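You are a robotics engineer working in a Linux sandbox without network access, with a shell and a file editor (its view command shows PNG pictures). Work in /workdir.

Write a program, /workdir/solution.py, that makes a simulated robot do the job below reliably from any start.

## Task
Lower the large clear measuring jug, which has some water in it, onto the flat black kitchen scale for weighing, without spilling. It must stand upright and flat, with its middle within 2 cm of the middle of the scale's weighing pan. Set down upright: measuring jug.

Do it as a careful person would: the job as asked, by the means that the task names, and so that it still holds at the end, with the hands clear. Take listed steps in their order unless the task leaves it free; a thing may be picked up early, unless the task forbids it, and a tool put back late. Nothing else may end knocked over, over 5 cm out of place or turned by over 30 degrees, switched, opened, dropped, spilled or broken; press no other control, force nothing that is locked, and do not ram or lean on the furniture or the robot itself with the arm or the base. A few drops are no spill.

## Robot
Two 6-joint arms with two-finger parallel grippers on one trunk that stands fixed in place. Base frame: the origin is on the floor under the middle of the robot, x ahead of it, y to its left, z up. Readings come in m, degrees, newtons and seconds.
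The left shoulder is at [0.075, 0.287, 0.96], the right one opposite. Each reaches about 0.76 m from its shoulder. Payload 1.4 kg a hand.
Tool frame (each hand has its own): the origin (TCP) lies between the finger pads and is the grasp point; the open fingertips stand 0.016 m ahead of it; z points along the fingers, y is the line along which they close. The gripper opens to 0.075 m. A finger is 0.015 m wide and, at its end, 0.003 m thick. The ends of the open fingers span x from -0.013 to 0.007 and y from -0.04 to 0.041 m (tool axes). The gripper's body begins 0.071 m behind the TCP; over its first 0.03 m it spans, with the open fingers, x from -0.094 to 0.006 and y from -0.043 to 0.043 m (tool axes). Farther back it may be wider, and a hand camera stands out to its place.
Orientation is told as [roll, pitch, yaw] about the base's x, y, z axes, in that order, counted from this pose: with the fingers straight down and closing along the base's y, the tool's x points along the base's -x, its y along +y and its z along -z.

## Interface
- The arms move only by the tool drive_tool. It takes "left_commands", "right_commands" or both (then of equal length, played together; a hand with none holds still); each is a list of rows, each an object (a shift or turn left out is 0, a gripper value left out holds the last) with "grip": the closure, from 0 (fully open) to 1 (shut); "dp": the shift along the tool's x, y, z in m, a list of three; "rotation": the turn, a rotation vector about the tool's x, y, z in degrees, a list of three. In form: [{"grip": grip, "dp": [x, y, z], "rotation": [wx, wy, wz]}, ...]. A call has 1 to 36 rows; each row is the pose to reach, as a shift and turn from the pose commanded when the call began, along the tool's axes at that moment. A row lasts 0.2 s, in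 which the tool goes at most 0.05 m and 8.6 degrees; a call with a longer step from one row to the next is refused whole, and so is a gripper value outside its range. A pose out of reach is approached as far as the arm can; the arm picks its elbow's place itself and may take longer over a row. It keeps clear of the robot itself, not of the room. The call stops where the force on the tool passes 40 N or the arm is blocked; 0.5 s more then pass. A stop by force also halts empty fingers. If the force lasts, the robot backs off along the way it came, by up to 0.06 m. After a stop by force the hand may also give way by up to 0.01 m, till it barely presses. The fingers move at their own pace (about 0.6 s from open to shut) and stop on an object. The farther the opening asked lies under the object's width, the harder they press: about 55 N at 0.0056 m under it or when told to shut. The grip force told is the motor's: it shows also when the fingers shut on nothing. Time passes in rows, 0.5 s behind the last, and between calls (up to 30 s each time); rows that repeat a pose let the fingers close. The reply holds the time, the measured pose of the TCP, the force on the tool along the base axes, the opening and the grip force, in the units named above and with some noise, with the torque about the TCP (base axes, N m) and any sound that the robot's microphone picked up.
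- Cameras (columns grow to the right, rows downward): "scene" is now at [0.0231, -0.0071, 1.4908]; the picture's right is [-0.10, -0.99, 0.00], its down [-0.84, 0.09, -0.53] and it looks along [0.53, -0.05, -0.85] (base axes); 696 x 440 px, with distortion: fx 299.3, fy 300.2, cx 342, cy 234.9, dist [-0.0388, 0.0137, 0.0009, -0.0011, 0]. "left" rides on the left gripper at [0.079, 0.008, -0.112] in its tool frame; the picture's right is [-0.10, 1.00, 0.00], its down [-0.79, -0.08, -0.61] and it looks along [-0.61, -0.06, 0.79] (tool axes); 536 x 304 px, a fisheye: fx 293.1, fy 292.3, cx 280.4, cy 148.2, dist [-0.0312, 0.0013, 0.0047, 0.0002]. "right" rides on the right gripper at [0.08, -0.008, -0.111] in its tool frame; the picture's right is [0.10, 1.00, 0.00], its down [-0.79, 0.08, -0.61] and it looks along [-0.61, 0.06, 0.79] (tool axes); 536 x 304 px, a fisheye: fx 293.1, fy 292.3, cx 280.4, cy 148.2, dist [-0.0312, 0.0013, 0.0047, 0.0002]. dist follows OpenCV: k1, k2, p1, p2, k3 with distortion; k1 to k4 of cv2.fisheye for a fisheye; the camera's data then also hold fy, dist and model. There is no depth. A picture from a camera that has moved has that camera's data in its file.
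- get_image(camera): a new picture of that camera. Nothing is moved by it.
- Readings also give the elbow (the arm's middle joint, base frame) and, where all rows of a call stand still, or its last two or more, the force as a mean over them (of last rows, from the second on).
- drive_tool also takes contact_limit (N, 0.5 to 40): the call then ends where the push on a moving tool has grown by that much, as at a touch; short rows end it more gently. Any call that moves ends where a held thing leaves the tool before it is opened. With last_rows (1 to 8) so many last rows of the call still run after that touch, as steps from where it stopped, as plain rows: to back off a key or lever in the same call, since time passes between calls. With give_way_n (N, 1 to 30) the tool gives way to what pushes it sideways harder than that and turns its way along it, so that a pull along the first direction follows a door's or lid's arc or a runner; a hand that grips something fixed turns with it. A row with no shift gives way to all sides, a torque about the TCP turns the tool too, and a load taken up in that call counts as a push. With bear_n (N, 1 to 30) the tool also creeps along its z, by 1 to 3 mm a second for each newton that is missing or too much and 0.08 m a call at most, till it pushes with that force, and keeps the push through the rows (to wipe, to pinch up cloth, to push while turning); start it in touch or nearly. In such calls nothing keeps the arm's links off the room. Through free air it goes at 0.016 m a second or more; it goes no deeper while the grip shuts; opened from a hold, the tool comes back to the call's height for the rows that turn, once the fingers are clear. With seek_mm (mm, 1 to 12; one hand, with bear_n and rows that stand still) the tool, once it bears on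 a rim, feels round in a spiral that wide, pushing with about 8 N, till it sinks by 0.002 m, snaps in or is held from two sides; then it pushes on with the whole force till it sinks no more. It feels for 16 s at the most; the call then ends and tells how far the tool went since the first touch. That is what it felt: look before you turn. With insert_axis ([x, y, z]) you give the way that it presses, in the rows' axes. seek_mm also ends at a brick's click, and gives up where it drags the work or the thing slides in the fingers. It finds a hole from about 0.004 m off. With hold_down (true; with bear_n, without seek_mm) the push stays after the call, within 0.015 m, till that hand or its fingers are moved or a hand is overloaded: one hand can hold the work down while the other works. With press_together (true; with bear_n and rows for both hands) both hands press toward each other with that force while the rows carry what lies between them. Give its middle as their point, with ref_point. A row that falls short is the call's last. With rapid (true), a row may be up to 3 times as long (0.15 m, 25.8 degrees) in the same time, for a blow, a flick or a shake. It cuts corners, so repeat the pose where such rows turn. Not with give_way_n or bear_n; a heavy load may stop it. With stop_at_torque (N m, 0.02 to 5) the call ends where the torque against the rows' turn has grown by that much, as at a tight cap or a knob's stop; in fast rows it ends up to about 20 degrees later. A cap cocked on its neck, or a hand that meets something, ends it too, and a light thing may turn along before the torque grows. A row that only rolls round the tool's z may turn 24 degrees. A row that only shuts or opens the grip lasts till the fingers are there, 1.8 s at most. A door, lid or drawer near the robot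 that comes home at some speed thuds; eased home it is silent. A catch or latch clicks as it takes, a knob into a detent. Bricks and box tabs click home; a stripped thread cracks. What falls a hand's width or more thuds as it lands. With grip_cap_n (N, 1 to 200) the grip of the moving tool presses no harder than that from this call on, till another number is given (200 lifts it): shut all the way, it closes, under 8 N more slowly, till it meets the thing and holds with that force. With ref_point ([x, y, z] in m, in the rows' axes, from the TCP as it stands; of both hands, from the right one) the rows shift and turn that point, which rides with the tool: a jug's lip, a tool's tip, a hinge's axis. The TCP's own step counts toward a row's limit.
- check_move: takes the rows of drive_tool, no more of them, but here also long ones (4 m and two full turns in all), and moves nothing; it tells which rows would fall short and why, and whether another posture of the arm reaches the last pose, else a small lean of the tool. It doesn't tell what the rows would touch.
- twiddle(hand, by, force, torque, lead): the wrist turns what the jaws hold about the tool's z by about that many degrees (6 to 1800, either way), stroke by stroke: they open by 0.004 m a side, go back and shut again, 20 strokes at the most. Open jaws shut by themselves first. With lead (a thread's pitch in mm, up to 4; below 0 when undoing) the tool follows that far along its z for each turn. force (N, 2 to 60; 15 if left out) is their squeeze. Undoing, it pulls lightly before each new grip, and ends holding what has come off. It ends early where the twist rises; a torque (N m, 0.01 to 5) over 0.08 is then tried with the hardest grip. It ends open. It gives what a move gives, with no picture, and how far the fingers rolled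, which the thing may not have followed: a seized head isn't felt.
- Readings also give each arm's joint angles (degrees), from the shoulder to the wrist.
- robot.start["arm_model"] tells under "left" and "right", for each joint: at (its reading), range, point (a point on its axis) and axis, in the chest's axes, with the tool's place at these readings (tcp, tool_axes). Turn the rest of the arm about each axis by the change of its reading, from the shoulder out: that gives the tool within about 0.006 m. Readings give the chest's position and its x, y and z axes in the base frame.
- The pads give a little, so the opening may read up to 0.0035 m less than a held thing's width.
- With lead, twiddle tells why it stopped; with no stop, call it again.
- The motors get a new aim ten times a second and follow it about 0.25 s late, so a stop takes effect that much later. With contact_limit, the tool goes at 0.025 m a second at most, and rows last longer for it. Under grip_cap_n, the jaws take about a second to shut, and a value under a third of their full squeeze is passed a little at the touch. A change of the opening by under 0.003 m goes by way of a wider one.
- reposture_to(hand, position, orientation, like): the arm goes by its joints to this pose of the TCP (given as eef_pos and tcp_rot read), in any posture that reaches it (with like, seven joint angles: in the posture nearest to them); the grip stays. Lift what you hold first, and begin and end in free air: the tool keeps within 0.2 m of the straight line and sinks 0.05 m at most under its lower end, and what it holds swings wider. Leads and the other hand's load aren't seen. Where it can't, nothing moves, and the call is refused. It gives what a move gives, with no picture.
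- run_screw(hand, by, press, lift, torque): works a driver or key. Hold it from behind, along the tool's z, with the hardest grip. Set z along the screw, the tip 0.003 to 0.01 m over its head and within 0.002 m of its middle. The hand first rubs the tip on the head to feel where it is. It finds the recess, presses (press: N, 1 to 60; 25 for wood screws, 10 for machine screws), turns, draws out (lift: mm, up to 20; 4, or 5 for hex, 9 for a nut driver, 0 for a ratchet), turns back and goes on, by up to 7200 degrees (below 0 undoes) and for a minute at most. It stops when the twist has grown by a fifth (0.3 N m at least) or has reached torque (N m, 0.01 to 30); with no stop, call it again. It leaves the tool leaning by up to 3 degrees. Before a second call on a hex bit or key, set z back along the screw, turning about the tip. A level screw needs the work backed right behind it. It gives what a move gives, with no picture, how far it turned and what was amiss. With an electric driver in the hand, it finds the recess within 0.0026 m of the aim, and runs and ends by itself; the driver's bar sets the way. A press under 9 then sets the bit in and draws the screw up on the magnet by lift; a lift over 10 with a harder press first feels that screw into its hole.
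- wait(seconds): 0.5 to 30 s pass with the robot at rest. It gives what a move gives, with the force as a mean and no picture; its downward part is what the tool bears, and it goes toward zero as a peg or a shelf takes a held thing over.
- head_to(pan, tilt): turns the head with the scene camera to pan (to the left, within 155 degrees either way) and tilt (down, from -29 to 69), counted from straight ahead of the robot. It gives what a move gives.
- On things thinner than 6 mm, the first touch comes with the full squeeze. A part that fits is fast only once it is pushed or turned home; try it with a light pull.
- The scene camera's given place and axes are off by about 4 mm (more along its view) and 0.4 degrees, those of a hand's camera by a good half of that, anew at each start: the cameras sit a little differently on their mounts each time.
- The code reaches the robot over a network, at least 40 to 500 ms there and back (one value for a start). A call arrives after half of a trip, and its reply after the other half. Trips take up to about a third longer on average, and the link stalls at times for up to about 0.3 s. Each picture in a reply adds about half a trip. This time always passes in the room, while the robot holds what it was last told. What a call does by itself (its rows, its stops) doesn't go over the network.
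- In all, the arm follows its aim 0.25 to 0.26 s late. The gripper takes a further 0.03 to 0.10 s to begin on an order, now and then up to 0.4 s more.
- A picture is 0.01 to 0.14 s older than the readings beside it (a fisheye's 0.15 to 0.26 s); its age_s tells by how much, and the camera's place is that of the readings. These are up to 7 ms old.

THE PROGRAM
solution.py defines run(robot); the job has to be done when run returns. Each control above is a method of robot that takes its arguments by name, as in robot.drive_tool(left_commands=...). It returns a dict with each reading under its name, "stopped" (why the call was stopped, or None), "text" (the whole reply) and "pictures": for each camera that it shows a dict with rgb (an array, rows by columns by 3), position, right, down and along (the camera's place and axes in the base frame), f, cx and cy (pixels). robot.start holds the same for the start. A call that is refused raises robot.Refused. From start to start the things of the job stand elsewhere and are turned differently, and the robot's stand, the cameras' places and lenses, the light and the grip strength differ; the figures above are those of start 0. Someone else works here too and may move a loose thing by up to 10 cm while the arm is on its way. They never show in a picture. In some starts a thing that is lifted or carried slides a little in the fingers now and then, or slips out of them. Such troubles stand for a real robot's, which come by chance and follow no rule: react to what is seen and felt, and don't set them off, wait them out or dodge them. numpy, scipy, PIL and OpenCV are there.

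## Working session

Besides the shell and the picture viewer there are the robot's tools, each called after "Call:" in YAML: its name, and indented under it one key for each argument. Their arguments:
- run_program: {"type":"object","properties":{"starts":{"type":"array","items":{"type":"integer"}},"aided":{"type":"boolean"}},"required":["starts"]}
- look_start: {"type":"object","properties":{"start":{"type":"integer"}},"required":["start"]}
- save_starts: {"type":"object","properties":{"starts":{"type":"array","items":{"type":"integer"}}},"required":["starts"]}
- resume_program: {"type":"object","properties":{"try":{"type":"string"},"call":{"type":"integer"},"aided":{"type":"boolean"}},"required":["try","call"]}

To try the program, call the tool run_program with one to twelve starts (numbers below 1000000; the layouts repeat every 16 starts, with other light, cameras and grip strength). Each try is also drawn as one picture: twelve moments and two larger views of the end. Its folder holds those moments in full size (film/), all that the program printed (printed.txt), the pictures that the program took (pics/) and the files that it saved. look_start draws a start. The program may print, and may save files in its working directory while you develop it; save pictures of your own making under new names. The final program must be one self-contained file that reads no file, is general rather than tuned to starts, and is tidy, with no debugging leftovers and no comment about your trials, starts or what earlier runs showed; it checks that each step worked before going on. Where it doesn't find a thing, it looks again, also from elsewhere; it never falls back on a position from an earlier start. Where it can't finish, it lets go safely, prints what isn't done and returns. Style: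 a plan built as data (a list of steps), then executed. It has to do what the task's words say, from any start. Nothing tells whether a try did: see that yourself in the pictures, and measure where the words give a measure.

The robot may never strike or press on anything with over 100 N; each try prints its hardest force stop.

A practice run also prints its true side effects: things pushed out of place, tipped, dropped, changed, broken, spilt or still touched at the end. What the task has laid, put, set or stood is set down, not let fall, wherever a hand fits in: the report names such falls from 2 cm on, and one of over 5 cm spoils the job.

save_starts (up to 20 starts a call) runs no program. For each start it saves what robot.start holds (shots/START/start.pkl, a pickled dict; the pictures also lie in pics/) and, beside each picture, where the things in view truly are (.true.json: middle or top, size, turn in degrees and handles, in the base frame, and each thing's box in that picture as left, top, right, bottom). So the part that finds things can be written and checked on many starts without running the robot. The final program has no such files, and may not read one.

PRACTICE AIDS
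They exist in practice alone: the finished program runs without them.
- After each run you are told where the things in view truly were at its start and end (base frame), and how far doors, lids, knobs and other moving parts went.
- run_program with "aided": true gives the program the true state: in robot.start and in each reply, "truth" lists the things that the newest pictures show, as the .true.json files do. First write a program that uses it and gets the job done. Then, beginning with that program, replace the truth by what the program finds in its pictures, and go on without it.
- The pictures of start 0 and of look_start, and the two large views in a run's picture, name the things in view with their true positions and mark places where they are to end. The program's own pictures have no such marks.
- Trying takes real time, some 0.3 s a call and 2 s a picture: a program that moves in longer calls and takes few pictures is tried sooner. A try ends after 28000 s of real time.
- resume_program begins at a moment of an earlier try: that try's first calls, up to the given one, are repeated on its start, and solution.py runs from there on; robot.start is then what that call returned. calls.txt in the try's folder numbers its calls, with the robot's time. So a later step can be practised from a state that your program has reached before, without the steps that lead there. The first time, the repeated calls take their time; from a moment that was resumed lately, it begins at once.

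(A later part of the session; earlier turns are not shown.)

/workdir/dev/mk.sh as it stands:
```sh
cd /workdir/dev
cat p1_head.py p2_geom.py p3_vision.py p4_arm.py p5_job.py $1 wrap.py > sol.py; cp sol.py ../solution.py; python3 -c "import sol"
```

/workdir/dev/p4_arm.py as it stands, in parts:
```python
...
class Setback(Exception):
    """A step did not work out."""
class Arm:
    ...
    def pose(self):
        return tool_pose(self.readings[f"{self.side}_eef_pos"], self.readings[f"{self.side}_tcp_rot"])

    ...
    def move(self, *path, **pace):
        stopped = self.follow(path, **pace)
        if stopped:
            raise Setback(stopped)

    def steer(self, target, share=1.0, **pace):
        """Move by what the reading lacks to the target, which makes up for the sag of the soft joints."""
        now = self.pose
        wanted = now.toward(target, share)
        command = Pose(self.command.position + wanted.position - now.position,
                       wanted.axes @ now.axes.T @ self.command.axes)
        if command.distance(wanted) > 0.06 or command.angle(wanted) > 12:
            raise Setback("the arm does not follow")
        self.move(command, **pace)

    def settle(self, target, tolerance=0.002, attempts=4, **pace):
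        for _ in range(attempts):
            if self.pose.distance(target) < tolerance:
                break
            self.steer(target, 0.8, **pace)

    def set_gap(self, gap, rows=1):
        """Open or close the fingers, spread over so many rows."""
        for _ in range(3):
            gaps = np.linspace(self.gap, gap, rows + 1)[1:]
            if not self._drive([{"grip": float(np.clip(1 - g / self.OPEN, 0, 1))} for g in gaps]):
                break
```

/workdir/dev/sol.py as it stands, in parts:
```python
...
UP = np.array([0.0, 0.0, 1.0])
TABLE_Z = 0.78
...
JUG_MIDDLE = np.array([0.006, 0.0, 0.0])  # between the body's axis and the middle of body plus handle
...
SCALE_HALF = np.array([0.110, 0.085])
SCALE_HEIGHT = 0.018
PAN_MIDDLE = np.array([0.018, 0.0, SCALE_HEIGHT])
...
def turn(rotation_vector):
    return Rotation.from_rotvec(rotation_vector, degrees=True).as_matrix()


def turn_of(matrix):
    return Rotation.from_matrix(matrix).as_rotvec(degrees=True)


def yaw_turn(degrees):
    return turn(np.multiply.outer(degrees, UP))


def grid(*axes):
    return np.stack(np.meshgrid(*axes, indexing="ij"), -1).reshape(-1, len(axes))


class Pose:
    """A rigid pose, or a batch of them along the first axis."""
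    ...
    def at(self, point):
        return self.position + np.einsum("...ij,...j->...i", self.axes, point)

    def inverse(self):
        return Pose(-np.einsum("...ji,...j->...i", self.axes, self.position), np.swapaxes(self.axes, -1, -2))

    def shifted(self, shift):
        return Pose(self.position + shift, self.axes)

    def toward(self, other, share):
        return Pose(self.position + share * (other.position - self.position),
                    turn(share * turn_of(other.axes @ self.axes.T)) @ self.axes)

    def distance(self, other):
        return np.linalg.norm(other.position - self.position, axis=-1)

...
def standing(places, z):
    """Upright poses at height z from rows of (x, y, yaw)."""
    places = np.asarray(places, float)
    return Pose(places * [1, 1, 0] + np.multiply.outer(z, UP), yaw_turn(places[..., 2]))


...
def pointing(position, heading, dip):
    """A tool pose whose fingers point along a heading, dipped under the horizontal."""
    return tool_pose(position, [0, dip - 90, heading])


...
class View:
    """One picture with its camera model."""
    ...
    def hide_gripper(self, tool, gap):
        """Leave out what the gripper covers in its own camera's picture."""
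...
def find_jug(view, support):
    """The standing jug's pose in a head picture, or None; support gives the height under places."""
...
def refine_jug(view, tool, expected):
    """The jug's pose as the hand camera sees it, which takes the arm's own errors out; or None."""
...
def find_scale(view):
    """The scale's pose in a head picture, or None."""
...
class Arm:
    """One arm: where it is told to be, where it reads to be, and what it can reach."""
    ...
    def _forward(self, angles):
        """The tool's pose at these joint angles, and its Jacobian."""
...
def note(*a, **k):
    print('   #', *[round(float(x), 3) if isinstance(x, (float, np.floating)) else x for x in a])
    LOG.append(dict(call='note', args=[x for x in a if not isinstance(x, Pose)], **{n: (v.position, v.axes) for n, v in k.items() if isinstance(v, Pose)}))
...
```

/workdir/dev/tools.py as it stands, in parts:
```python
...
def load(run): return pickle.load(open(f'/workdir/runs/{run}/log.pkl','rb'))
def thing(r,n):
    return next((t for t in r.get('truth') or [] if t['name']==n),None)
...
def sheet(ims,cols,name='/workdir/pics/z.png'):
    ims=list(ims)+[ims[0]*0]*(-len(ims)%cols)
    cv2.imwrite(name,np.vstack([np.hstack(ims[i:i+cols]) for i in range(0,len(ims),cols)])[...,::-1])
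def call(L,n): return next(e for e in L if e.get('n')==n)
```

View /workdir/pics/z.png

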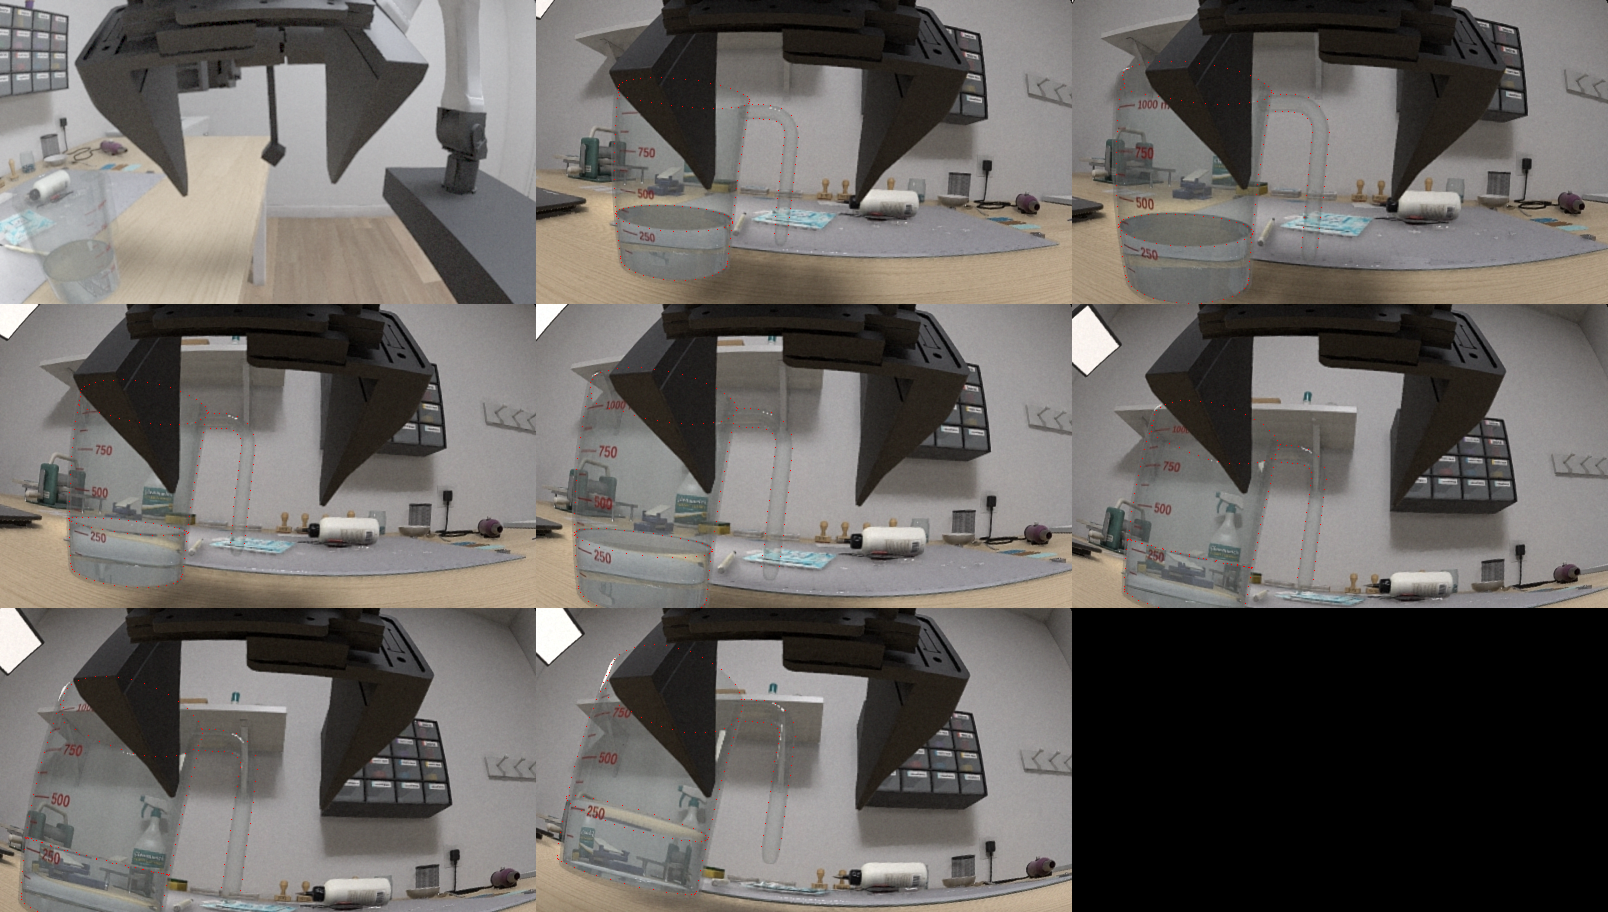

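```bash
cd /workdir/dev; cat > t9.py <<'E'
from tools import *
class R: start=pickle.load(open('../shots/0/start.pkl','rb'))
arm=Arm(R,'right'); m=arm.model
def ik(target):
        low, high = m["range"].T
        weights = np.array([1, 1, 1, 0.2, 0.2, 0.2]); angles = (low + high) / 2
        for _ in range(60):
            tool, jacobian = arm._forward(angles)
            error = weights * np.r_[target.position - tool.position, np.radians(turn_of(target.axes @ tool.axes.T))]
            if np.linalg.norm(error) < 5e-4: return angles[[0,1,3,4,5,6]].round().astype(int).tolist()
            jacobian = weights[:, None] * jacobian
            step = np.degrees(jacobian.T @ np.linalg.solve(jacobian @ jacobian.T + 1e-4 * np.eye(6), error))
            angles = np.clip(angles + step * min(1, 20 / np.abs(step).max()), low, high)
for xy in ((0.431,-0.25),(0.439,-0.12),(0.41,-0.2)):
    for dip in (12,20,28,36,45):
        print(xy,dip,*[ik(standing([*xy,-90],.78)@pointing([0.094,b,z],90,dip)) for b,z in ((0.004,0.09),(-0.045,0.09),(-0.08,0.11))])
for pan in ((0.698,0.13),(0.648,0.18),(0.648,0.13),(0.598,0.18),(0.598,0.13)):
    print(pan,*[(dip,ik(standing([*pan,-80],.84)@Pose(-JUG_MIDDLE)@pointing([0.094,0.004,0.09],90,dip))) for dip in (8,12,16,22)])
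E
python3 t9.py
```

```text
(0.431, -0.25) 12 [-11, 18, 164, -80, 79, -2] [-14, 15, 175, -87, 76, -3] None
(0.431, -0.25) 20 [-11, 9, 160, -58, 80, -4] [-13, -1, 170, -59, 77, -5] [-16, -22, 175, -42, 75, -6]
(0.431, -0.25) 28 [-10, 3, 153, -38, 81, -5] [-12, -8, 164, -37, 79, -6] [-15, -25, 167, -23, 77, -7]
(0.431, -0.25) 36 [-9, 2, 146, -22, 82, -6] [-11, -9, 156, -21, 81, -7] [-14, -23, 159, -9, 79, -8]
(0.431, -0.25) 45 [-9, 4, 137, -5, 84, -6] [-10, -7, 147, -5, 83, -7] [-12, -19, 151, 4, 81, -9]
(0.439, -0.12) 12 [21, 20, 159, -76, 110, 4] [25, 16, 170, -82, 115, 6] None
(0.439, -0.12) 20 [20, 11, 155, -55, 108, 7] [24, 3, 165, -57, 113, 9] [29, -14, 170, -44, 117, 11]
(0.439, -0.12) 28 [19, 7, 149, -37, 106, 9] [22, -3, 159, -36, 110, 11] [26, -18, 163, -25, 113, 13]
(0.439, -0.12) 36 [17, 6, 142, -20, 104, 10] [21, -4, 152, -20, 107, 13] [24, -17, 155, -10, 109, 15]
(0.439, -0.12) 45 [16, 8, 133, -4, 101, 12] [19, -2, 143, -4, 103, 14] [22, -13, 147, 4, 105, 16]
(0.41, -0.2) 12 [2, 17, 170, -84, 92, 0] None None
(0.41, -0.2) 20 [2, 4, 165, -59, 92, 1] None None
(0.41, -0.2) 28 [2, -2, 159, -39, 91, 1] [2, -15, 169, -36, 92, 1] [2, -37, 171, -17, 92, 1]
(0.41, -0.2) 36 [1, -3, 151, -22, 91, 1] [2, -16, 161, -19, 91, 1] [2, -33, 164, -5, 92, 1]
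(0.41, -0.2) 45 [1, -1, 142, -6, 91, 1] [2, -13, 152, -4, 91, 1] [2, -27, 155, 7, 91, 1]
(0.698, 0.13) (8, [32, 71, 41, -14, 112, 3]) (12, [32, 73, 33, -4, 112, 5]) (16, None) (22, None)
(0.648, 0.18) (8, [39, 67, 50, -18, 119, 4]) (12, [39, 68, 44, -8, 118, 7]) (16, [39, 70, 36, 2, 117, 9]) (22, None)
(0.648, 0.13) (8, [35, 58, 68, -27, 115, 4]) (12, [35, 58, 64, -18, 114, 5]) (16, [35, 58, 59, -10, 114, 7]) (22, [34, 61, 48, 4, 112, 10])
(0.598, 0.18) (8, [42, 56, 71, -28, 122, 5]) (12, [42, 56, 68, -19, 121, 7]) (16, [42, 56, 63, -10, 120, 10]) (22, [41, 58, 53, 4, 119, 13])
(0.598, 0.13) (8, [38, 49, 85, -34, 118, 4]) (12, [38, 48, 82, -26, 117, 6]) (16, [38, 48, 78, -18, 117, 8]) (22, [37, 49, 71, -5, 115, 11])
```

```bash
cd /workdir/dev; cat > cmd.py <<'E'
from tools import *
import sys
def commands(L):
    c=None; out={}
    for e in L:
        if e['call']=='note': continue
        if c is None: c=tool(e)
        rows=e['kw'].get('right_commands')
        if rows:
            r=rows[-1]; c=c@Pose(r.get('dp',[0,0,0]),turn(r.get('rotation',[0,0,0])))
            if e['stopped'] or 'out of reach' in e['text']: c=tool(e)
            out[e['n']]=(c,e)
    return out
if __name__=='__main__':
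    for n,(c,e) in commands(load(sys.argv[1])).items():
        if int(sys.argv[2])<=n<=int(sys.argv[3]):
            t=tool(e); j=thing(e,'measuring jug')
            print(n,t.position.round(3),'off',(1000*(c.position-t.position)).round(),turn_of(c.axes@t.axes.T).round(1),'q',np.round(e['right_joint angles'])[[0,1,3,4,5,6]],'F',e['right_wrist_force'],e['right_wrist_torque'],j and (j['centre'],j['tilt']))
E
python3 cmd.py 009_start6 30 50; python3 cmd.py 009_start10 34 64 | cut -c1-200 | awk 'NR%2==1'
```

```text
30 [ 0.553 -0.084  0.888] off [ 2.  1. -2.] [-0.  -0.  -0.2] q [ 11.  39.  91.   6.  38. -38.] F [-5.7, -0.9, 0.8] [-0.07, -0.1, 0.05] ([0.571, -0.03, 0.852], 0)
33 [ 0.551 -0.086  0.892] off [ 3.  3. 20.] [ 1.  -1.6  0.2] q [ 11.  39.  89.  10.  39. -38.] F [0.8, -0.2, -5.2] [0.01, -0.2, 0.02] ([0.569, -0.032, 0.854], 2)
34 [ 0.545 -0.089  0.898] off [11.  7. 39.] [ 2.7 -5.3  1.1] q [ 12.  38.  88.  14.  40. -38.] F [1.1, -0.2, -7.0] [-0.1, -0.07, 0.11] ([0.561, -0.036, 0.857], 5)
35 [ 0.549 -0.088  0.908] off [12. 10. 48.] [ 4.1 -7.6  2.2] q [ 12.  37.  87.  14.  40. -38.] F [-0.3, 0.5, -7.2] [-0.27, 0.07, 0.02] ([0.566, -0.036, 0.867], 4)
36 [ 0.556 -0.086  0.922] off [ 8. 11. 46.] [ 4.1 -7.2  3.1] q [ 12.  36.  87.  12.  39. -37.] F [4.1, 0.4, -5.5] [-0.36, 0.11, -0.02] ([0.574, -0.032, 0.882], 1)
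39 [ 0.555 -0.041  0.924] off [12. 10. 44.] [ 3.7 -7.5  1.5] q [ 17.  36.  89.   3.  46. -28.] F [3.7, -0.5, -5.4] [-0.26, 0.17, 0.05] ([0.577, 0.011, 0.885], 1)
40 [0.559 0.    0.92 ] off [18. 13. 46.] [ 4.2 -8.   1. ] q [ 23.  37.  88.  -2.  57. -19.] F [-9.6, -3.6, -4.5] [-0.35, 0.26, 0.02] ([0.587, 0.048, 0.88], 2)
43 [0.573 0.047 0.918] off [17. 14. 49.] [ 5.1 -7.9  0.9] q [ 29.  43.  80.  -3.  68. -13.] F [-9.1, -5.6, -4.6] [-0.21, 0.14, 0.06] ([0.606, 0.09, 0.878], 3)
44 [0.58  0.092 0.918] off [17. 15. 54.] [ 5.8 -7.7  0.2] q [34. 48. 71. -2. 78. -7.] F [-6.0, -4.0, -4.6] [-0.2, 0.13, 0.09] ([0.618, 0.132, 0.876], 3)
47 [0.589 0.139 0.918] off [15. 15. 58.] [ 6.4 -7.7 -0.1] q [39. 58. 54.  5. 88. -2.] F [-11.6, -9.0, -6.1] [-0.12, 0.12, 0.06] ([0.631, 0.175, 0.876], 2)
34 [ 0.339 -0.286  0.889] off [15. -1. 19.] [-0.2 -5.3  1.2] q [-21. -14. 154.   2.  39. -37.] F [0.8, -1.5, -6.2] [-0.11, 0.13, 0.14] ([0.379, -0.249, 0.858], 5)
36 [ 0.353 -0.288  0.909] off [17.  2. 29.] [ 0.1 -7.8  2.5] q [-21. -15. 151.   2.  37. -37.] F [-0.4, 0.5, -6.7] [-0.26, 0.3, -0.02] ([0.394, -0.249, 0.881], 1)
40 [ 0.374 -0.246  0.919] off [17.  3. 24.] [-0.1 -6.7  1.8] q [-10. -14. 152. -10.  44. -26.] F [-1.0, -2.3, -1.4] [-0.17, 0.33, 0.08] ([0.416, -0.207, 0.895], 1)
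44 [ 0.417 -0.168  0.91 ] off [24.  9. 41.] [ 2.1 -9.3  1. ] q [ 10.  -2. 145. -22.  61. -13.] F [-4.0, -1.3, -4.2] [-0.25, 0.33, 0.07] ([0.458, -0.128, 0.884], 1)
48 [ 0.459 -0.083  0.911] off [24. 14. 48.] [ 4.6 -9.4  0.3] q [ 23.  11. 132. -25.  73.  -6.] F [-3.9, -3.1, -3.8] [-0.21, 0.31, 0.06] ([0.5, -0.043, 0.885], 1)
52 [0.502 0.001 0.913] off [20. 15. 49.] [ 5.3 -8.1  0.1] q [ 32.  25. 113. -21.  81.  -1.] F [-3.7, -3.8, -5.0] [-0.22, 0.16, 0.05] ([0.541, 0.042, 0.887], 1)
56 [0.542 0.086 0.912] off [18. 16. 53.] [ 6.3 -7.3 -0.1] q [ 37.  40.  88. -12.  86.   1.] F [-5.5, -3.6, -4.1] [-0.17, 0.13, 0.07] ([0.576, 0.123, 0.878], 7)
60 [0.546 0.088 0.906] off [11. 10. 29.] [ 4.2 -4.6  0.2] q [ 37.  42.  89. -17.  86.   2.] F [-0.2, 0.1, -0.3] [-0.25, 0.19, 0.03] ([0.58, 0.127, 0.876], 5)
62 [0.546 0.086 0.905] off [-4. -2. -6.] [-0.9  1.4 -0. ] q [ 37.  42.  89. -16.  86.   1.] F [-2.0, -1.8, -0.8] [0.12, -0.23, -0.03] ([0.58, 0.127, 0.875], 5)
```

```bash
cd /workdir/dev; cp p5_job.py p5_inplane.py; sed -i 's/command.distance(wanted) > 0.06 or command.angle(wanted) > 12/command.distance(wanted) > 0.09 or command.angle(wanted) > 18/' p4_arm.py; cat > p5_job.py <<'E'


# ---------------------------------------------------------------- the job

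PARKED = {"left": pointing([0.22, 0.45, 1.03], 0, 90), "right": pointing([0.34, -0.45, 1.03], 10, 55)}
CARRY_HEIGHT = 0.036
LOOK_DIP = 34


def grip(dip, back=0.0):
    """In the jug's frame: one finger through the handle, the other outside it; or that far back from there."""
    return pointing([0.096, 0.003 - back, 0.102 - 0.001 * dip], 90, dip)


LOOK = pointing([0.09, -0.075, 0.10], 90, LOOK_DIP)


class Job:
    def __init__(self, robot):
        self.robot = robot
        self.arm = Arm(robot, "right")
        self.scale = self.jug = self.in_hand = None

    def picture(self, camera):
        return View(self.robot.get_image(camera=camera)["pictures"][camera])

    def support(self, places):
        on_scale = np.all(np.abs(self.scale.inverse().at(places * [1, 1, 0])[..., :2]) < SCALE_HALF, axis=-1)
        return TABLE_Z + SCALE_HEIGHT * on_scale

    def clear_view(self):
        Arm(self.robot, "left").move(PARKED["left"])
        self.arm.move(PARKED["right"])
        self.robot.head_to(pan=-3, tilt=51)

    def survey(self):
        view = self.picture("scene")
        self.scale = find_scale(view)
        if self.scale is None:
            raise Setback("no scale")
        self.jug = find_jug(view, self.support)
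        if self.jug is None:
            raise Setback("no jug")

    def confirm_jug(self):
        jug = find_jug(self.picture("scene"), self.support)
        if jug is None or jug.distance(self.jug) > 0.008:
            raise Setback("the jug is no longer where it was")

    def sight(self, expected):
        view = self.picture(self.arm.side)
        view.hide_gripper(self.arm.pose, self.arm.gap)
        jug = refine_jug(view, self.arm.pose, expected)
        if jug is None:
            raise Setback("the hand camera does not see the jug")
        return jug

    def goal(self, yaw):
        return Pose(self.scale.at(PAN_MIDDLE), yaw_turn(yaw)) @ Pose(-JUG_MIDDLE)

    def choose_grip(self):
        def merit(option):
            dip, yaw = option
            poses = (self.jug @ grip(dip, 0.04), self.goal(yaw).shifted(0.07 * UP) @ grip(dip - 4, -0.01))
            return min(10, *map(self.arm.leeway, poses)) - 0.2 * abs(dip - 16) - 0.05 * abs(yaw - self.jug.yaw - 10)
        self.dip, self.yaw = max(grid(range(10, 32, 3), self.jug.yaw + np.arange(-20, 41, 10)), key=merit)
        note('dip', self.dip, 'yaw', self.yaw, merit((self.dip, self.yaw)))

    def grip_handle(self):
        self.arm.move(self.arm.command.toward(self.jug @ LOOK, 0.6).shifted(0.02 * UP))
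        self.picture("scene")
        self.arm.move(self.jug @ LOOK, speed=0.12, rest=2)
        self.picture("scene")
        seen = self.sight(self.jug)
        self.arm.move(seen @ grip(self.dip, 0.04), speed=0.06, rest=2)
        self.arm.settle(seen @ grip(self.dip, 0.04), 0.003, 2, speed=0.03)
        self.sight(seen)
        self.arm.set_gap(0.028)
        self.picture("right")
        self.arm.steer(seen @ grip(self.dip), speed=0.03)
        self.arm.settle(seen @ grip(self.dip), speed=0.03)
        self.picture("scene"); self.picture("right")
        note('grip at', (seen.inverse() @ self.arm.pose).position, seen=seen, tool=self.arm.pose)
        self.arm.set_gap(0.008, rows=5)
        self.arm.set_gap(0)
        self.in_hand = self.arm.pose.inverse() @ self.jug
        self.picture("right"); self.picture("scene")

    def lift(self):
        target = self.jug.shifted(CARRY_HEIGHT * UP) @ self.in_hand.inverse()
        self.arm.settle(target, 0.004, 6, speed=0.03)
        self.picture("right"); self.picture("scene")

    def carry(self):
        start = self.jug.shifted(CARRY_HEIGHT * UP)
        end = self.goal(self.yaw).shifted((CARRY_HEIGHT - SCALE_HEIGHT) * UP)
        count = int(np.ceil(start.distance(end) / 0.05))
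        for i in range(count):
            self.arm.steer(start.toward(end, (i + 1) / count) @ self.in_hand.inverse(), speed=0.06, spin=15)
            if self.arm.gap < 0.002:
                raise Setback("lost")
            if i % 2 or i == count - 1:
                self.picture("right"); self.picture("scene")
        self.arm.settle(end @ self.in_hand.inverse(), 0.003, speed=0.03)

    def set_down(self):
        target = self.goal(self.yaw) @ self.in_hand.inverse()
        self.arm.steer(target, speed=0.02)
        self.arm.steer(target.shifted(-0.005 * UP), speed=0.02)
        self.arm.move(self.arm.command.toward(target, 0.5), speed=0.02)
        self.arm.move(target, speed=0.02)
        self.picture("right"); self.picture("scene")

    def let_go(self):
        self.arm.set_gap(0.016, rows=4)
        self.arm.set_gap(0.028)
        self.picture("right")
        back = self.arm.command.shifted(yaw_turn(self.yaw) @ [0, -0.08, 0])
        self.arm.move(back, speed=0.05)
        self.arm.set_gap(Arm.OPEN)
        self.arm.move(self.goal(self.yaw) @ LOOK, rest=2)
        self.picture("right")
        self.arm.move(back.shifted([-0.05, -0.05, 0.1]), PARKED["right"])
        self.picture("scene")


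def run(robot):
    job = Job(robot)
    try:
        for step in (job.clear_view, job.survey, job.choose_grip, job.grip_handle, job.lift, job.carry, job.set_down, job.let_go):
            print('==', step.__name__)
            step()
    except Setback as e:
        print('SETBACK', e)
        job.picture("right"); job.picture("scene")
E
sh mk.sh
```

```text
(no output)
```

Call:
run_program:
  starts: [13,1,4,10]
  aided: true

```text
start 13: the program ran to its end; ended at 78 s after 60 calls; force stops 0; side effects: none; picture: runs/012_start13/film.png
truly, at the start (base frame, m): measuring jug middle [0.586, -0.301, 0.852], turned -90.0 degrees; kitchen scale pan top [0.598, 0.08, 0.798], turned -90.0 degrees; kitchen scale tare button middle [0.494, 0.025, 0.799], slid to -0.0 (shut 0.0, open 0.002); kitchen scale middle [0.58, 0.08, 0.789], turned -90.0 degrees
truly, at the end (base frame, m): measuring jug middle [0.601, 0.082, 0.87], turned -79.0 degrees; kitchen scale pan top [0.598, 0.08, 0.798], turned -90.0 degrees
truly, parts that move: kitchen scale tare button slides from 0 (shut) to 2 (open) mm: -0 at the start, -0 to -0 on the way, -0 at the end; tweezer grip turns from 0 (shut) to 4 (open) degrees: -0 at the start, -0 to -0 on the way, -0 at the end; card front turns from 0 (shut) to 172 (open) degrees: -0 at the start, -0 to -0 on the way, -0 at the end; ribbon bow turns from -4 (shut) to 60 (open) degrees: 0 at the start, 0 to 0 on the way, 0 at the end; ribbon bow turns from -9 (shut) to 60 (open) degrees: -4.5 at the start, -4.5 to -4.5 on the way, -4.5 at the end; punch lever turns from 0 (shut) to 16 (open) degrees: -0 at the start, -0 to -0 on the way, -0 at the end

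start 1: the program ran to its end; ended at 67 s after 56 calls; force stops 0; side effects: none; picture: runs/012_start1/film.png
truly, at the start (base frame, m): measuring jug middle [0.474, -0.085, 0.852], turned -90.0 degrees; kitchen scale pan top [0.598, 0.13, 0.798], turned -90.0 degrees; kitchen scale tare button middle [0.494, 0.075, 0.799], slid to -0.0 (shut 0.0, open 0.002); kitchen scale middle [0.58, 0.13, 0.789], turned -90.0 degrees; filming light switch middle [0.6, 0.331, 1.257], slid to -0.0 (shut 0.0, open 0.01)
truly, at the end (base frame, m): measuring jug middle [0.613, 0.13, 0.87], turned -77.0 degrees; kitchen scale pan top [0.598, 0.13, 0.798], turned -90.0 degrees
truly, parts that move: kitchen scale tare button slides from 0 (shut) to 2 (open) mm: -0 at the start, -0 to -0 on the way, -0 at the end; filming light switch slides from 0 (shut) to 10 (open) mm: -0 at the start, -0 to -0 on the way, -0 at the end; ribbon bow turns from -9 (shut) to 60 (open) degrees: -4.5 at the start, -4.5 to -4.5 on the way, -4.5 at the end; card front turns from 0 (shut) to 172 (open) degrees: -0 at the start, -0 to -0 on the way, -0 at the end; ribbon bow turns from -9 (shut) to 60 (open) degrees: -4.5 at the start, -4.5 to -4.5 on the way, -4.5 at the end; ribbon bow turns from -4 (shut) to 60 (open) degrees: 0 at the start, 0 to 0 on the way, 0 at the end; tweezer grip turns from 0 (shut) to 4 (open) degrees: -0 at the start, -0 to -0 on the way, -0 at the end; punch lever turns from 0 (shut) to 16 (open) degrees: -0 at the start, -0 to -0 on the way, -0 at the end

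start 4: the program ran to its end; ended at 44 s after 29 calls; force stops 0; side effects: jug is still touched; picture: runs/012_start4/film.png
truly, at the start (base frame, m): measuring jug middle [0.653, -0.098, 0.852], turned -90.0 degrees; kitchen scale pan top [0.698, 0.13, 0.798], turned -90.0 degrees; kitchen scale tare button middle [0.594, 0.075, 0.799], slid to -0.0 (shut 0.0, open 0.002); kitchen scale middle [0.68, 0.13, 0.789], turned -90.0 degrees
truly, at the end (base frame, m): measuring jug middle [0.647, -0.106, 0.859], turned -85.0 degrees; kitchen scale pan top [0.698, 0.13, 0.798], turned -90.0 degrees; wax pick middle [0.837, -0.187, 0.79], turned 99.0 degrees; kitchen scale tare button middle [0.594, 0.075, 0.799], slid to -0.0 (shut 0.0, open 0.002); ribbon bow middle [0.934, -0.203, 0.789], turned to -4.5 degrees (shut -9.0, open 60.0); christmas card middle [0.928, -0.262, 0.786], turned -103.0 degrees; card front middle [0.929, -0.263, 0.788], turned to -0.0 degrees (shut 0.0, open 172.0); ribbon bow middle [0.938, -0.233, 0.792], turned to 0.0 degrees (shut -4.0, open 60.0); kitchen scale middle [0.68, 0.13, 0.789], turned -90.0 degrees; pick cap middle [0.891, -0.43, 0.791], turned 69.0 degrees; tweezer grip middle [0.936, -0.396, 0.796], turned to -0.0 degrees (shut 0.0, open 4.0); tweezers middle [0.938, -0.389, 0.791], turned -99.0 degrees; nozzle cap middle [0.978, -0.347, 0.811], turned -10.0 degrees; glue bottle middle [0.98, -0.419, 0.811], turned 0.0 degrees; pointed paper snowflake middle [0.858, -0.53, 0.786], turned -82.0 degrees; sequin box middle [1.027, -0.383, 0.791], turned -92.0 degrees
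truly, parts that move: kitchen scale tare button slides from 0 (shut) to 2 (open) mm: -0 at the start, -0 to -0 on the way, -0 at the end; ribbon bow turns from -9 (shut) to 60 (open) degrees: -4.5 at the start, -4.5 to -4.5 on the way, -4.5 at the end; card front turns from 0 (shut) to 172 (open) degrees: -0 at the start, -0 to -0 on the way, -0 at the end; ribbon bow turns from -4 (shut) to 60 (open) degrees: 0 at the start, 0 to 0 on the way, 0 at the end; tweezer grip turns from 0 (shut) to 4 (open) degrees: -0 at the start, -0 to -0 on the way, -0 at the end
SETBACK stopped in row 5 (right hand): the arm was blocked; the commanded pose is now the measured one

start 10: the program ran to its end; ended at 71 s after 62 calls; force stops 0; side effects: none; picture: runs/012_start10/film.png
truly, at the start (base frame, m): measuring jug middle [0.431, -0.264, 0.852], turned -90.0 degrees; kitchen scale pan top [0.598, 0.13, 0.798], turned -90.0 degrees; kitchen scale tare button middle [0.494, 0.075, 0.799], slid to -0.0 (shut 0.0, open 0.002); kitchen scale middle [0.58, 0.13, 0.789], turned -90.0 degrees
truly, at the end (base frame, m): measuring jug middle [0.597, 0.127, 0.87], turned -75.0 degrees; kitchen scale pan top [0.598, 0.13, 0.798], turned -90.0 degrees
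truly, parts that move: kitchen scale tare button slides from 0 (shut) to 2 (open) mm: -0 at the start, -0 to -0 on the way, -0 at the end; tweezer grip turns from 0 (shut) to 4 (open) degrees: -0 at the start, -0 to -0 on the way, -0 at the end; card front turns from 0 (shut) to 172 (open) degrees: -0 at the start, -0 to -0 on the way, -0 at the end; ribbon bow turns from -4 (shut) to 60 (open) degrees: 0 at the start, 0 to 0 on the way, 0 at the end; ribbon bow turns from -9 (shut) to 60 (open) degrees: -4.5 at the start, -4.5 to -4.5 on the way, -4.5 at the end; punch lever turns from 0 (shut) to 16 (open) degrees: -0 at the start, -0 to -0 on the way, -0 at the end
```

```bash
cd /workdir/dev; cat > tr.py <<'E'
from cmd_ import *
import sys
L=load(sys.argv[1]); a=int(sys.argv[2]); b=int(sys.argv[3]) if len(sys.argv)>3 else 999
C=commands(L); n=0
I=lambda v,k=1:' '.join(str(int(round(x*k))) for x in v)
for e in L:
    n=e.get('n',n)
    if not a<=n<=b: continue
    if e['call']=='note':
        print('  #',*[I(x,1000) if isinstance(x,np.ndarray) and abs(x).max()<0.2 else np.round(x,3) if isinstance(x,(np.ndarray,float)) else x for x in e['args']])
    elif n in C and e['call']=='drive_tool':
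        c=C[n][0]; t=tool(e); j=thing(e,'measuring jug')
        print(n,I(t.position,1000),'|off',I(c.position-t.position,1000),',',I(turn_of(c.axes@t.axes.T)),'|F',I(e['right_wrist_force']),'|g',round(e['right_finger_gap']*1000,1),round(e['right_grip_force']),'|jug',*((I(j['centre'],1000),int(j['yaw']),j['tilt']) if j else ()),(e['stopped'] or '')[:60],*[x for x in e['text'].split('\n') if 'sound' in x or 'heard' in x])
E
mv cmd.py cmd_.py; python3 tr.py 012_start13 8 55; echo; python3 tr.py 012_start1 8 50; echo; python3 tr.py 012_start4 8
```

```text
  # refine tcp err -2 -9 10 rot [ 2.507 -3.811 -2.303] 0.877 1.431
10 554 -382 858 |off -1 1 -5 , 0 0 0 |F 0 0 2 |g 75.0 0 |jug 586 -301 852 -90 0 
11 554 -381 855 |off -2 1 -6 , 0 0 0 |F 0 0 2 |g 75.0 0 |jug 586 -301 852 -90 0 
  # refine tcp err -7 1 0 rot [ 0.074  1.824 -0.721] 0.71 1.213
13 554 -381 855 |off -2 1 -5 , 0 0 0 |F 0 -1 1 |g 28.1 0 |jug 586 -301 852 -90 0 
15 589 -379 850 |off 2 1 -5 , 0 1 0 |F -4 0 3 |g 28.1 0 |jug 586 -301 852 -90 0 
16 592 -380 850 |off 2 1 -5 , 0 1 0 |F -3 0 1 |g 28.1 0 |jug 586 -301 852 -90 0 
  # grip at 96 2 86
19 592 -380 849 |off 2 2 -4 , 0 0 0 |F -3 0 1 |g 9.8 34 |jug 586 -301 853 -90 0 
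20 592 -380 849 |off 2 1 -4 , 0 0 0 |F -2 0 1 |g 9.7 57 |jug 586 -301 853 -90 0 
23 587 -380 853 |off 7 2 21 , 0 -3 0 |F 1 1 -4 |g 9.7 57 |jug 580 -300 855 -90 3 
24 581 -380 858 |off 17 1 42 , 1 -7 0 |F 1 -1 -7 |g 9.7 57 |jug 574 -301 857 -90 5 
25 586 -380 869 |off 21 2 53 , 1 -9 0 |F 0 0 -6 |g 9.7 57 |jug 580 -301 868 -90 3 
26 592 -380 880 |off 21 2 55 , 1 -10 0 |F 0 0 -6 |g 9.7 58 |jug 585 -300 880 -90 1 
27 593 -380 884 |off 20 2 55 , 1 -10 1 |F 0 0 -6 |g 9.7 57 |jug 586 -300 885 -90 0 
30 600 -335 889 |off 16 4 52 , 2 -9 0 |F 3 -1 -6 |g 9.7 57 |jug 590 -256 890 -88 1 
31 599 -288 886 |off 17 6 51 , 3 -9 0 |F 2 -1 -7 |g 9.7 57 |jug 588 -208 885 -87 2 
34 602 -239 893 |off 19 6 43 , 4 -8 0 |F -4 -1 -4 |g 9.7 57 |jug 589 -159 893 -86 1 
35 606 -194 886 |off 20 9 43 , 5 -8 0 |F -5 -3 -4 |g 9.7 57 |jug 592 -114 886 -85 1 
38 610 -145 883 |off 20 11 45 , 5 -8 0 |F -6 -2 -4 |g 9.7 57 |jug 594 -64 882 -83 1 
39 616 -97 884 |off 19 11 47 , 6 -8 0 |F -5 -4 -3 |g 9.7 56 |jug 597 -16 883 -82 1 
42 619 -50 884 |off 18 13 48 , 7 -7 -1 |F -5 -4 -3 |g 9.7 57 |jug 598 30 884 -81 0 
43 623 -4 884 |off 17 16 49 , 7 -7 -1 |F -7 -5 -4 |g 9.7 57 |jug 598 77 881 -78 2 
46 624 0 874 |off 14 14 42 , 7 -7 0 |F 1 -1 -2 |g 9.7 57 |jug 600 80 872 -79 1 
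47 625 1 872 |off 10 12 32 , 6 -5 0 |F -4 -3 -4 |g 9.7 57 |jug 601 81 871 -79 1 
48 624 1 871 |off 4 5 15 , 3 -2 0 |F 2 1 -3 |g 9.7 57 |jug 601 81 871 -79 1 
49 625 0 871 |off -3 -1 -3 , -1 1 0 |F 3 1 -1 |g 9.7 57 |jug 601 81 871 -79 1 
52 622 -1 866 |off -1 0 1 , 0 0 0 |F 3 1 -1 |g 15.7 0 |jug 601 82 870 -79 0 
53 622 -1 866 |off -1 0 1 , 0 0 0 |F 3 2 -1 |g 27.7 0 |jug 601 82 870 -79 0 
55 542 -15 860 |off 1 2 7 , 1 -1 0 |F 3 2 -2 |g 27.7 0 |jug 601 82 870 -79 0 

  # refine tcp err 4 -6 -6 rot [-1.079  0.617 -2.462] 0.935 1.328
10 431 -159 870 |off 0 -1 -3 , 0 0 0 |F -1 1 2 |g 74.9 0 |jug 475 -85 852 -89 0 
11 431 -159 868 |off 0 -1 -3 , 0 0 0 |F -1 0 2 |g 74.9 0 |jug 475 -85 852 -89 0 
  # refine tcp err 1 6 2 rot [ 0.301  1.747 -0.625] 0.704 1.086
13 431 -158 867 |off 0 -2 -3 , 0 0 0 |F -1 0 1 |g 28.4 0 |jug 475 -85 852 -89 0 
15 470 -159 866 |off 1 -1 -2 , 0 1 0 |F -3 -2 1 |g 28.4 0 |jug 475 -85 852 -89 0 
  # grip at 97 2 79
18 471 -160 866 |off 0 1 -2 , 0 0 0 |F -2 -1 2 |g 9.7 33 |jug 475 -82 853 -89 0 
19 471 -160 866 |off 0 1 -2 , 0 0 0 |F -2 -1 1 |g 9.7 59 |jug 475 -82 853 -89 0 
22 463 -163 878 |off 8 4 15 , 1 -3 0 |F 0 0 0 |g 9.7 59 |jug 467 -87 855 -85 3 
23 462 -165 882 |off 15 8 30 , 4 -6 0 |F 2 2 -7 |g 9.7 59 |jug 465 -88 857 -85 4 
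24 463 -165 884 |off 21 11 44 , 6 -8 -1 |F 0 -1 -7 |g 9.7 59 |jug 466 -88 859 -85 4 
25 469 -163 893 |off 21 12 49 , 7 -9 -1 |F 0 0 -7 |g 9.7 58 |jug 473 -85 869 -86 3 
26 471 -161 898 |off 21 12 51 , 7 -9 -1 |F 1 -1 -7 |g 9.7 60 |jug 476 -83 875 -86 3 
29 505 -119 913 |off 16 12 40 , 6 -7 0 |F -3 -2 -3 |g 9.7 59 |jug 508 -41 892 -84 4 
30 527 -78 900 |off 17 14 43 , 7 -7 -1 |F -3 -2 -3 |g 9.7 59 |jug 526 -1 877 -82 3 
33 557 -37 901 |off 17 15 43 , 7 -7 0 |F -4 -3 -4 |g 9.7 59 |jug 554 41 878 -80 3 
34 588 7 899 |off 16 15 46 , 7 -7 0 |F -5 -5 -5 |g 9.7 59 |jug 581 85 875 -78 3 
37 617 50 899 |off 15 14 49 , 7 -7 0 |F -7 -6 -4 |g 9.7 59 |jug 607 128 875 -76 3 
40 617 50 899 |off 14 13 51 , 7 -7 0 |F -6 -3 -4 |g 9.7 59 |jug 607 128 875 -76 3 
41 617 49 900 |off 13 13 53 , 7 -7 0 |F -1 -2 -4 |g 9.7 59 |jug 606 127 874 -76 3 
42 618 50 898 |off 11 11 39 , 7 -6 0 |F 0 0 -1 |g 9.7 59 |jug 607 128 874 -76 4 
43 619 51 896 |off 7 9 22 , 5 -4 0 |F -2 -1 1 |g 9.7 59 |jug 610 131 874 -76 5 
44 619 51 895 |off 2 4 6 , 1 -1 0 |F 1 0 1 |g 9.7 59 |jug 610 131 874 -76 5 
45 618 50 894 |off -3 -2 -10 , -2 1 0 |F -4 -4 1 |g 9.7 59 |jug 610 130 874 -76 4 
48 616 48 889 |off 0 1 -5 , 0 0 0 |F -6 -5 0 |g 16.2 0 |jug 613 130 870 -77 0 
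49 616 48 888 |off 0 1 -4 , 0 0 0 |F -4 -3 0 |g 28.4 0 |jug 613 130 870 -77 0 

  # refine tcp err 2 -6 -12 rot [ 1.318  1.652 -1.48 ] 0.922 1.559
10 617 -178 892 |off -2 0 -7 , 0 1 0 |F 0 0 3 |g 74.9 0 |jug 653 -98 852 -90 0 
11 616 -178 885 |off -3 -1 -6 , 0 1 0 |F 1 0 2 |g 74.9 0 |jug 653 -98 852 -90 0 
  # refine tcp err 3 2 2 rot [-1.146  2.617 -1.705] 0.683 1.261
13 615 -178 885 |off -2 -1 -6 , 0 1 0 |F -1 0 3 |g 27.7 0 |jug 653 -98 852 -90 0 
15 650 -179 884 |off 3 -1 -4 , 0 0 0 |F -6 -1 1 |g 27.7 0 |jug 654 -98 852 -89 0 
16 653 -178 884 |off 3 -1 -2 , 0 0 0 |F -5 -1 1 |g 27.7 0 |jug 655 -99 852 -87 0 
17 656 -179 884 |off 2 -1 0 , 0 -1 0 |F -5 -1 -2 |g 27.7 0 |jug 656 -99 852 -86 0 
  # grip at 96 4 90
20 656 -179 884 |off 2 -1 0 , 0 -1 0 |F -3 0 1 |g 10.6 27 |jug 657 -99 853 -86 0 
21 656 -179 885 |off 2 -1 -1 , 0 0 0 |F -4 -1 1 |g 10.2 48 |jug 657 -99 853 -86 1 
24 653 -179 890 |off 5 -1 22 , 1 -3 0 |F 0 1 -5 |g 9.9 48 |jug 653 -100 856 -86 3 
25 650 -181 895 |off 10 1 42 , 2 -6 0 |F 5 1 -3 |g 9.9 48 |jug 648 -103 858 -86 6 
26 650 -182 897 |off 14 4 60 , 4 -9 0 |F 2 1 -7 |g 9.9 47 |jug 647 -104 858 -85 6 
27 650 -183 896 |off 0 0 0 , 0 0 0 |F -1 -1 0 |g 9.9 46 |jug 647 -106 859 -85 7 stopped in row 5 (right hand): the arm was blocked; the comm
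```

```bash
cd /workdir/dev; python3 - <<'E'
from tools import *
ims=[]
for run in ('012_start13','012_start1','012_start10'):
    L=load(run)
    P=[e for e in L if e['call']=='get_image' and 'right' in e['pictures']]
    P=[P[i] for i in (3,4,5,-4)]
    print([e['n'] for e in P])
    ims+=[e['pictures']['right']['rgb'][::-1,::-1][:,:400] for e in P]
sheet(ims,4)
E
```

```text
[18, 21, 28, 44]
[17, 20, 27, 38]
[17, 20, 26, 45]
```

View /workdir/pics/z.png

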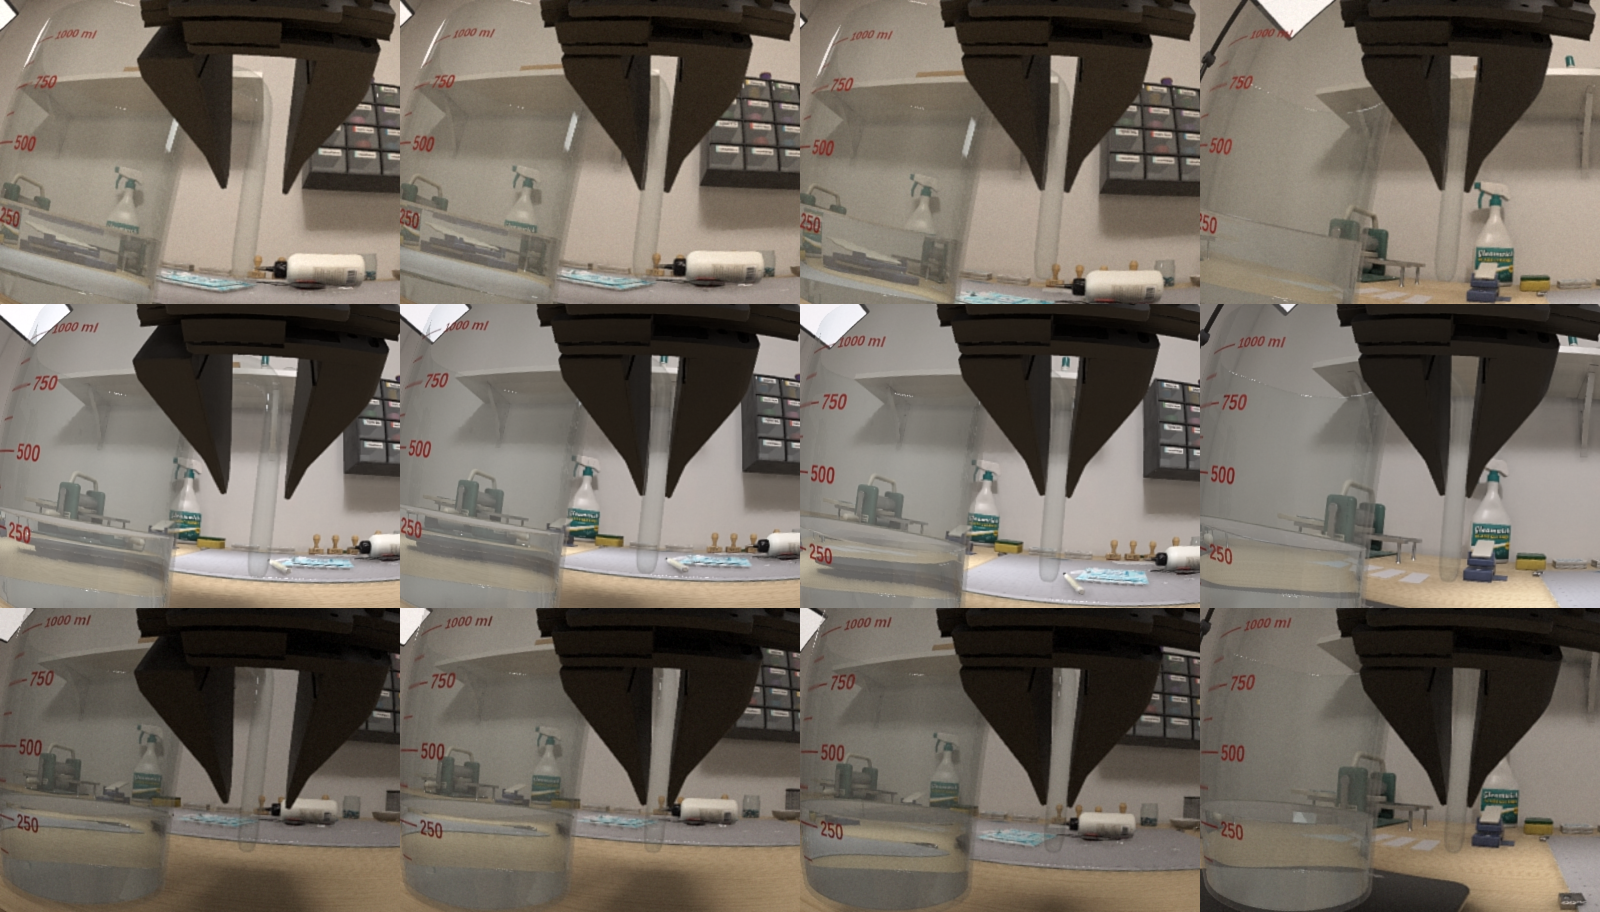

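```bash
cd /workdir/dev; python3 - <<'E'
from tools import *
L=load('012_start4')
for n in (21,24,25,26,27):
    e=call(L,n); print(n,e['time'],e['right_joint angles'],e['right_tcp_rot'],e['right_wrist_torque'],len(e['kw']['right_commands']),np.round(e['kw']['right_commands'][-1].get('dp',0),4),np.round(e['kw']['right_commands'][-1].get('rotation',0),1))
print(e['text'].split('head pan')[1])
open('/workdir/solution.py','w').write('''
def run(robot):
    for i in range(12):
        r=robot.drive_tool(right_commands=[{"dp":[-0.004,0,-0.0007]}]*2)
        j=[t for t in r["truth"] if "jug" in t["name"]][0]
        print(r["right_eef_pos"],r["right_tcp_rot"],r["right_wrist_force"][2],j["centre"][2],j["tilt"],r["stopped"])
        if r["stopped"]: break
''')
E
```

```text
21 32.5 [15.7, 45.0, 0.0, 104.7, -50.5, 105.7, 1.2] [-8.4, -81.1, 8.3] [0.03, 0.01, -0.05] 1 0 0
24 35.8 [15.8, 42.9, 0.0, 104.3, -45.8, 105.8, 1.1] [-10.4, -78.8, 10.3] [0.02, -0.32, -0.07] 6 [-0.0285 -0.0007 -0.0042] [0. 0. 0.]
25 38.0 [15.7, 41.1, 0.0, 104.2, -41.9, 105.8, 0.5] [-14.0, -76.8, 13.8] [-0.16, 0.02, -0.09] 6 [-0.0242 -0.0007 -0.0013] [-0.  -1.8  0.6]
26 39.9 [15.5, 40.8, 0.0, 104.1, -41.8, 105.7, 0.1] [-15.1, -76.9, 14.9] [-0.31, -0.03, -0.07] 5 [-0.0211  0.0016  0.0024] [-0.1 -3.2  1.5]
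27 42.3 [15.6, 40.9, 0.0, 103.8, -41.0, 106.1, -0.2] [-16.7, -76.2, 16.3] [-0.01, 0.12, 0.06] 5 [-0.0189  0.0032  0.0032] [-0.1 -3.1  1.7]
, tilt: [-3.0, 51.1]
stops so far: 1
stopped in row 5 (right hand): the arm was blocked; the commanded pose is now the measured one
```

Call:
resume_program:
  try: "012_start4"
  call: 26
  aided: true

```text
start 4: the program ran to its end; ended at 56 s after 12 calls; force stops 0; side effects: jug is still touched; picture: runs/013_start4/film.png
truly, at the start (base frame, m): measuring jug middle [0.653, -0.098, 0.852], turned -90.0 degrees; kitchen scale pan top [0.698, 0.13, 0.798], turned -90.0 degrees; kitchen scale tare button middle [0.594, 0.075, 0.799], slid to -0.0 (shut 0.0, open 0.002); kitchen scale middle [0.68, 0.13, 0.789], turned -90.0 degrees
truly, at the end (base frame, m): measuring jug middle [0.642, -0.107, 0.902], turned -84.0 degrees; kitchen scale pan top [0.698, 0.13, 0.798], turned -90.0 degrees; wax pick middle [0.837, -0.187, 0.79], turned 99.0 degrees; kitchen scale tare button middle [0.594, 0.075, 0.799], slid to -0.0 (shut 0.0, open 0.002); ribbon bow middle [0.934, -0.203, 0.789], turned to -4.5 degrees (shut -9.0, open 60.0); christmas card middle [0.928, -0.262, 0.786], turned -103.0 degrees; ribbon bow middle [0.938, -0.233, 0.792], turned to 0.0 degrees (shut -4.0, open 60.0); card front middle [0.929, -0.263, 0.788], turned to -0.0 degrees (shut 0.0, open 172.0); feathery paper snowflake middle [0.887, -0.382, 0.786], turned -72.0 degrees; kitchen scale middle [0.68, 0.13, 0.789], turned -90.0 degrees; pick cap middle [0.891, -0.43, 0.791], turned 69.0 degrees; tweezer grip middle [0.936, -0.396, 0.796], turned to -0.0 degrees (shut 0.0, open 4.0); tweezers middle [0.938,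 -0.389, 0.791], turned -99.0 degrees; nozzle cap middle [0.978, -0.347, 0.811], turned -10.0 degrees; glue bottle middle [0.98, -0.419, 0.811], turned 0.0 degrees; pointed paper snowflake middle [0.858, -0.53, 0.786], turned -82.0 degrees
truly, parts that move: kitchen scale tare button slides from 0 (shut) to 2 (open) mm: -0 at the start, -0 to -0 on the way, -0 at the end; card front turns from 0 (shut) to 172 (open) degrees: -0 at the start, -0 to -0 on the way, -0 at the end; tweezer grip turns from 0 (shut) to 4 (open) degrees: -0 at the start, -0 to -0 on the way, -0 at the end; ribbon bow turns from -9 (shut) to 60 (open) degrees: -4.5 at the start, -4.5 to -4.5 on the way, -4.5 at the end; ribbon bow turns from -4 (shut) to 60 (open) degrees: 0 at the start, 0 to 0 on the way, 0 at the end
[0.6501, -0.1829, 0.8997] [-15.4, -76.7, 15.2] -7.7 0.86 7 None
[0.6489, -0.1828, 0.901] [-15.5, -76.3, 15.3] -7.5 0.861 7 None
[0.6491, -0.1834, 0.9053] [-15.6, -76.3, 15.4] -7.8 0.865 7 None
[0.649, -0.1838, 0.9089] [-15.6, -76.4, 15.4] -7.2 0.869 7 None
[0.6481, -0.184, 0.912] [-15.6, -76.3, 15.4] -6.7 0.872 7 None
[0.6477, -0.1836, 0.9152] [-15.6, -76.1, 15.5] -7.8 0.875 7 None
[0.6476, -0.1831, 0.9217] [-15.7, -76.3, 15.5] -7.7 0.881 7 None
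[0.6472, -0.1835, 0.9249] [-15.7, -76.3, 15.5] -7.4 0.885 7 None
[0.6464, -0.184, 0.9288] [-15.7, -76.2, 15.5] -7.9 0.889 7 None
[0.6461, -0.1841, 0.9323] [-15.7, -76.1, 15.5] -8.6 0.892 7 None
[0.6467, -0.1834, 0.9369] [-15.7, -76.1, 15.6] -7.1 0.897 7 None
[0.6463, -0.1831, 0.9417] [-15.7, -76.4, 15.6] -7.2 0.902 7 None
```

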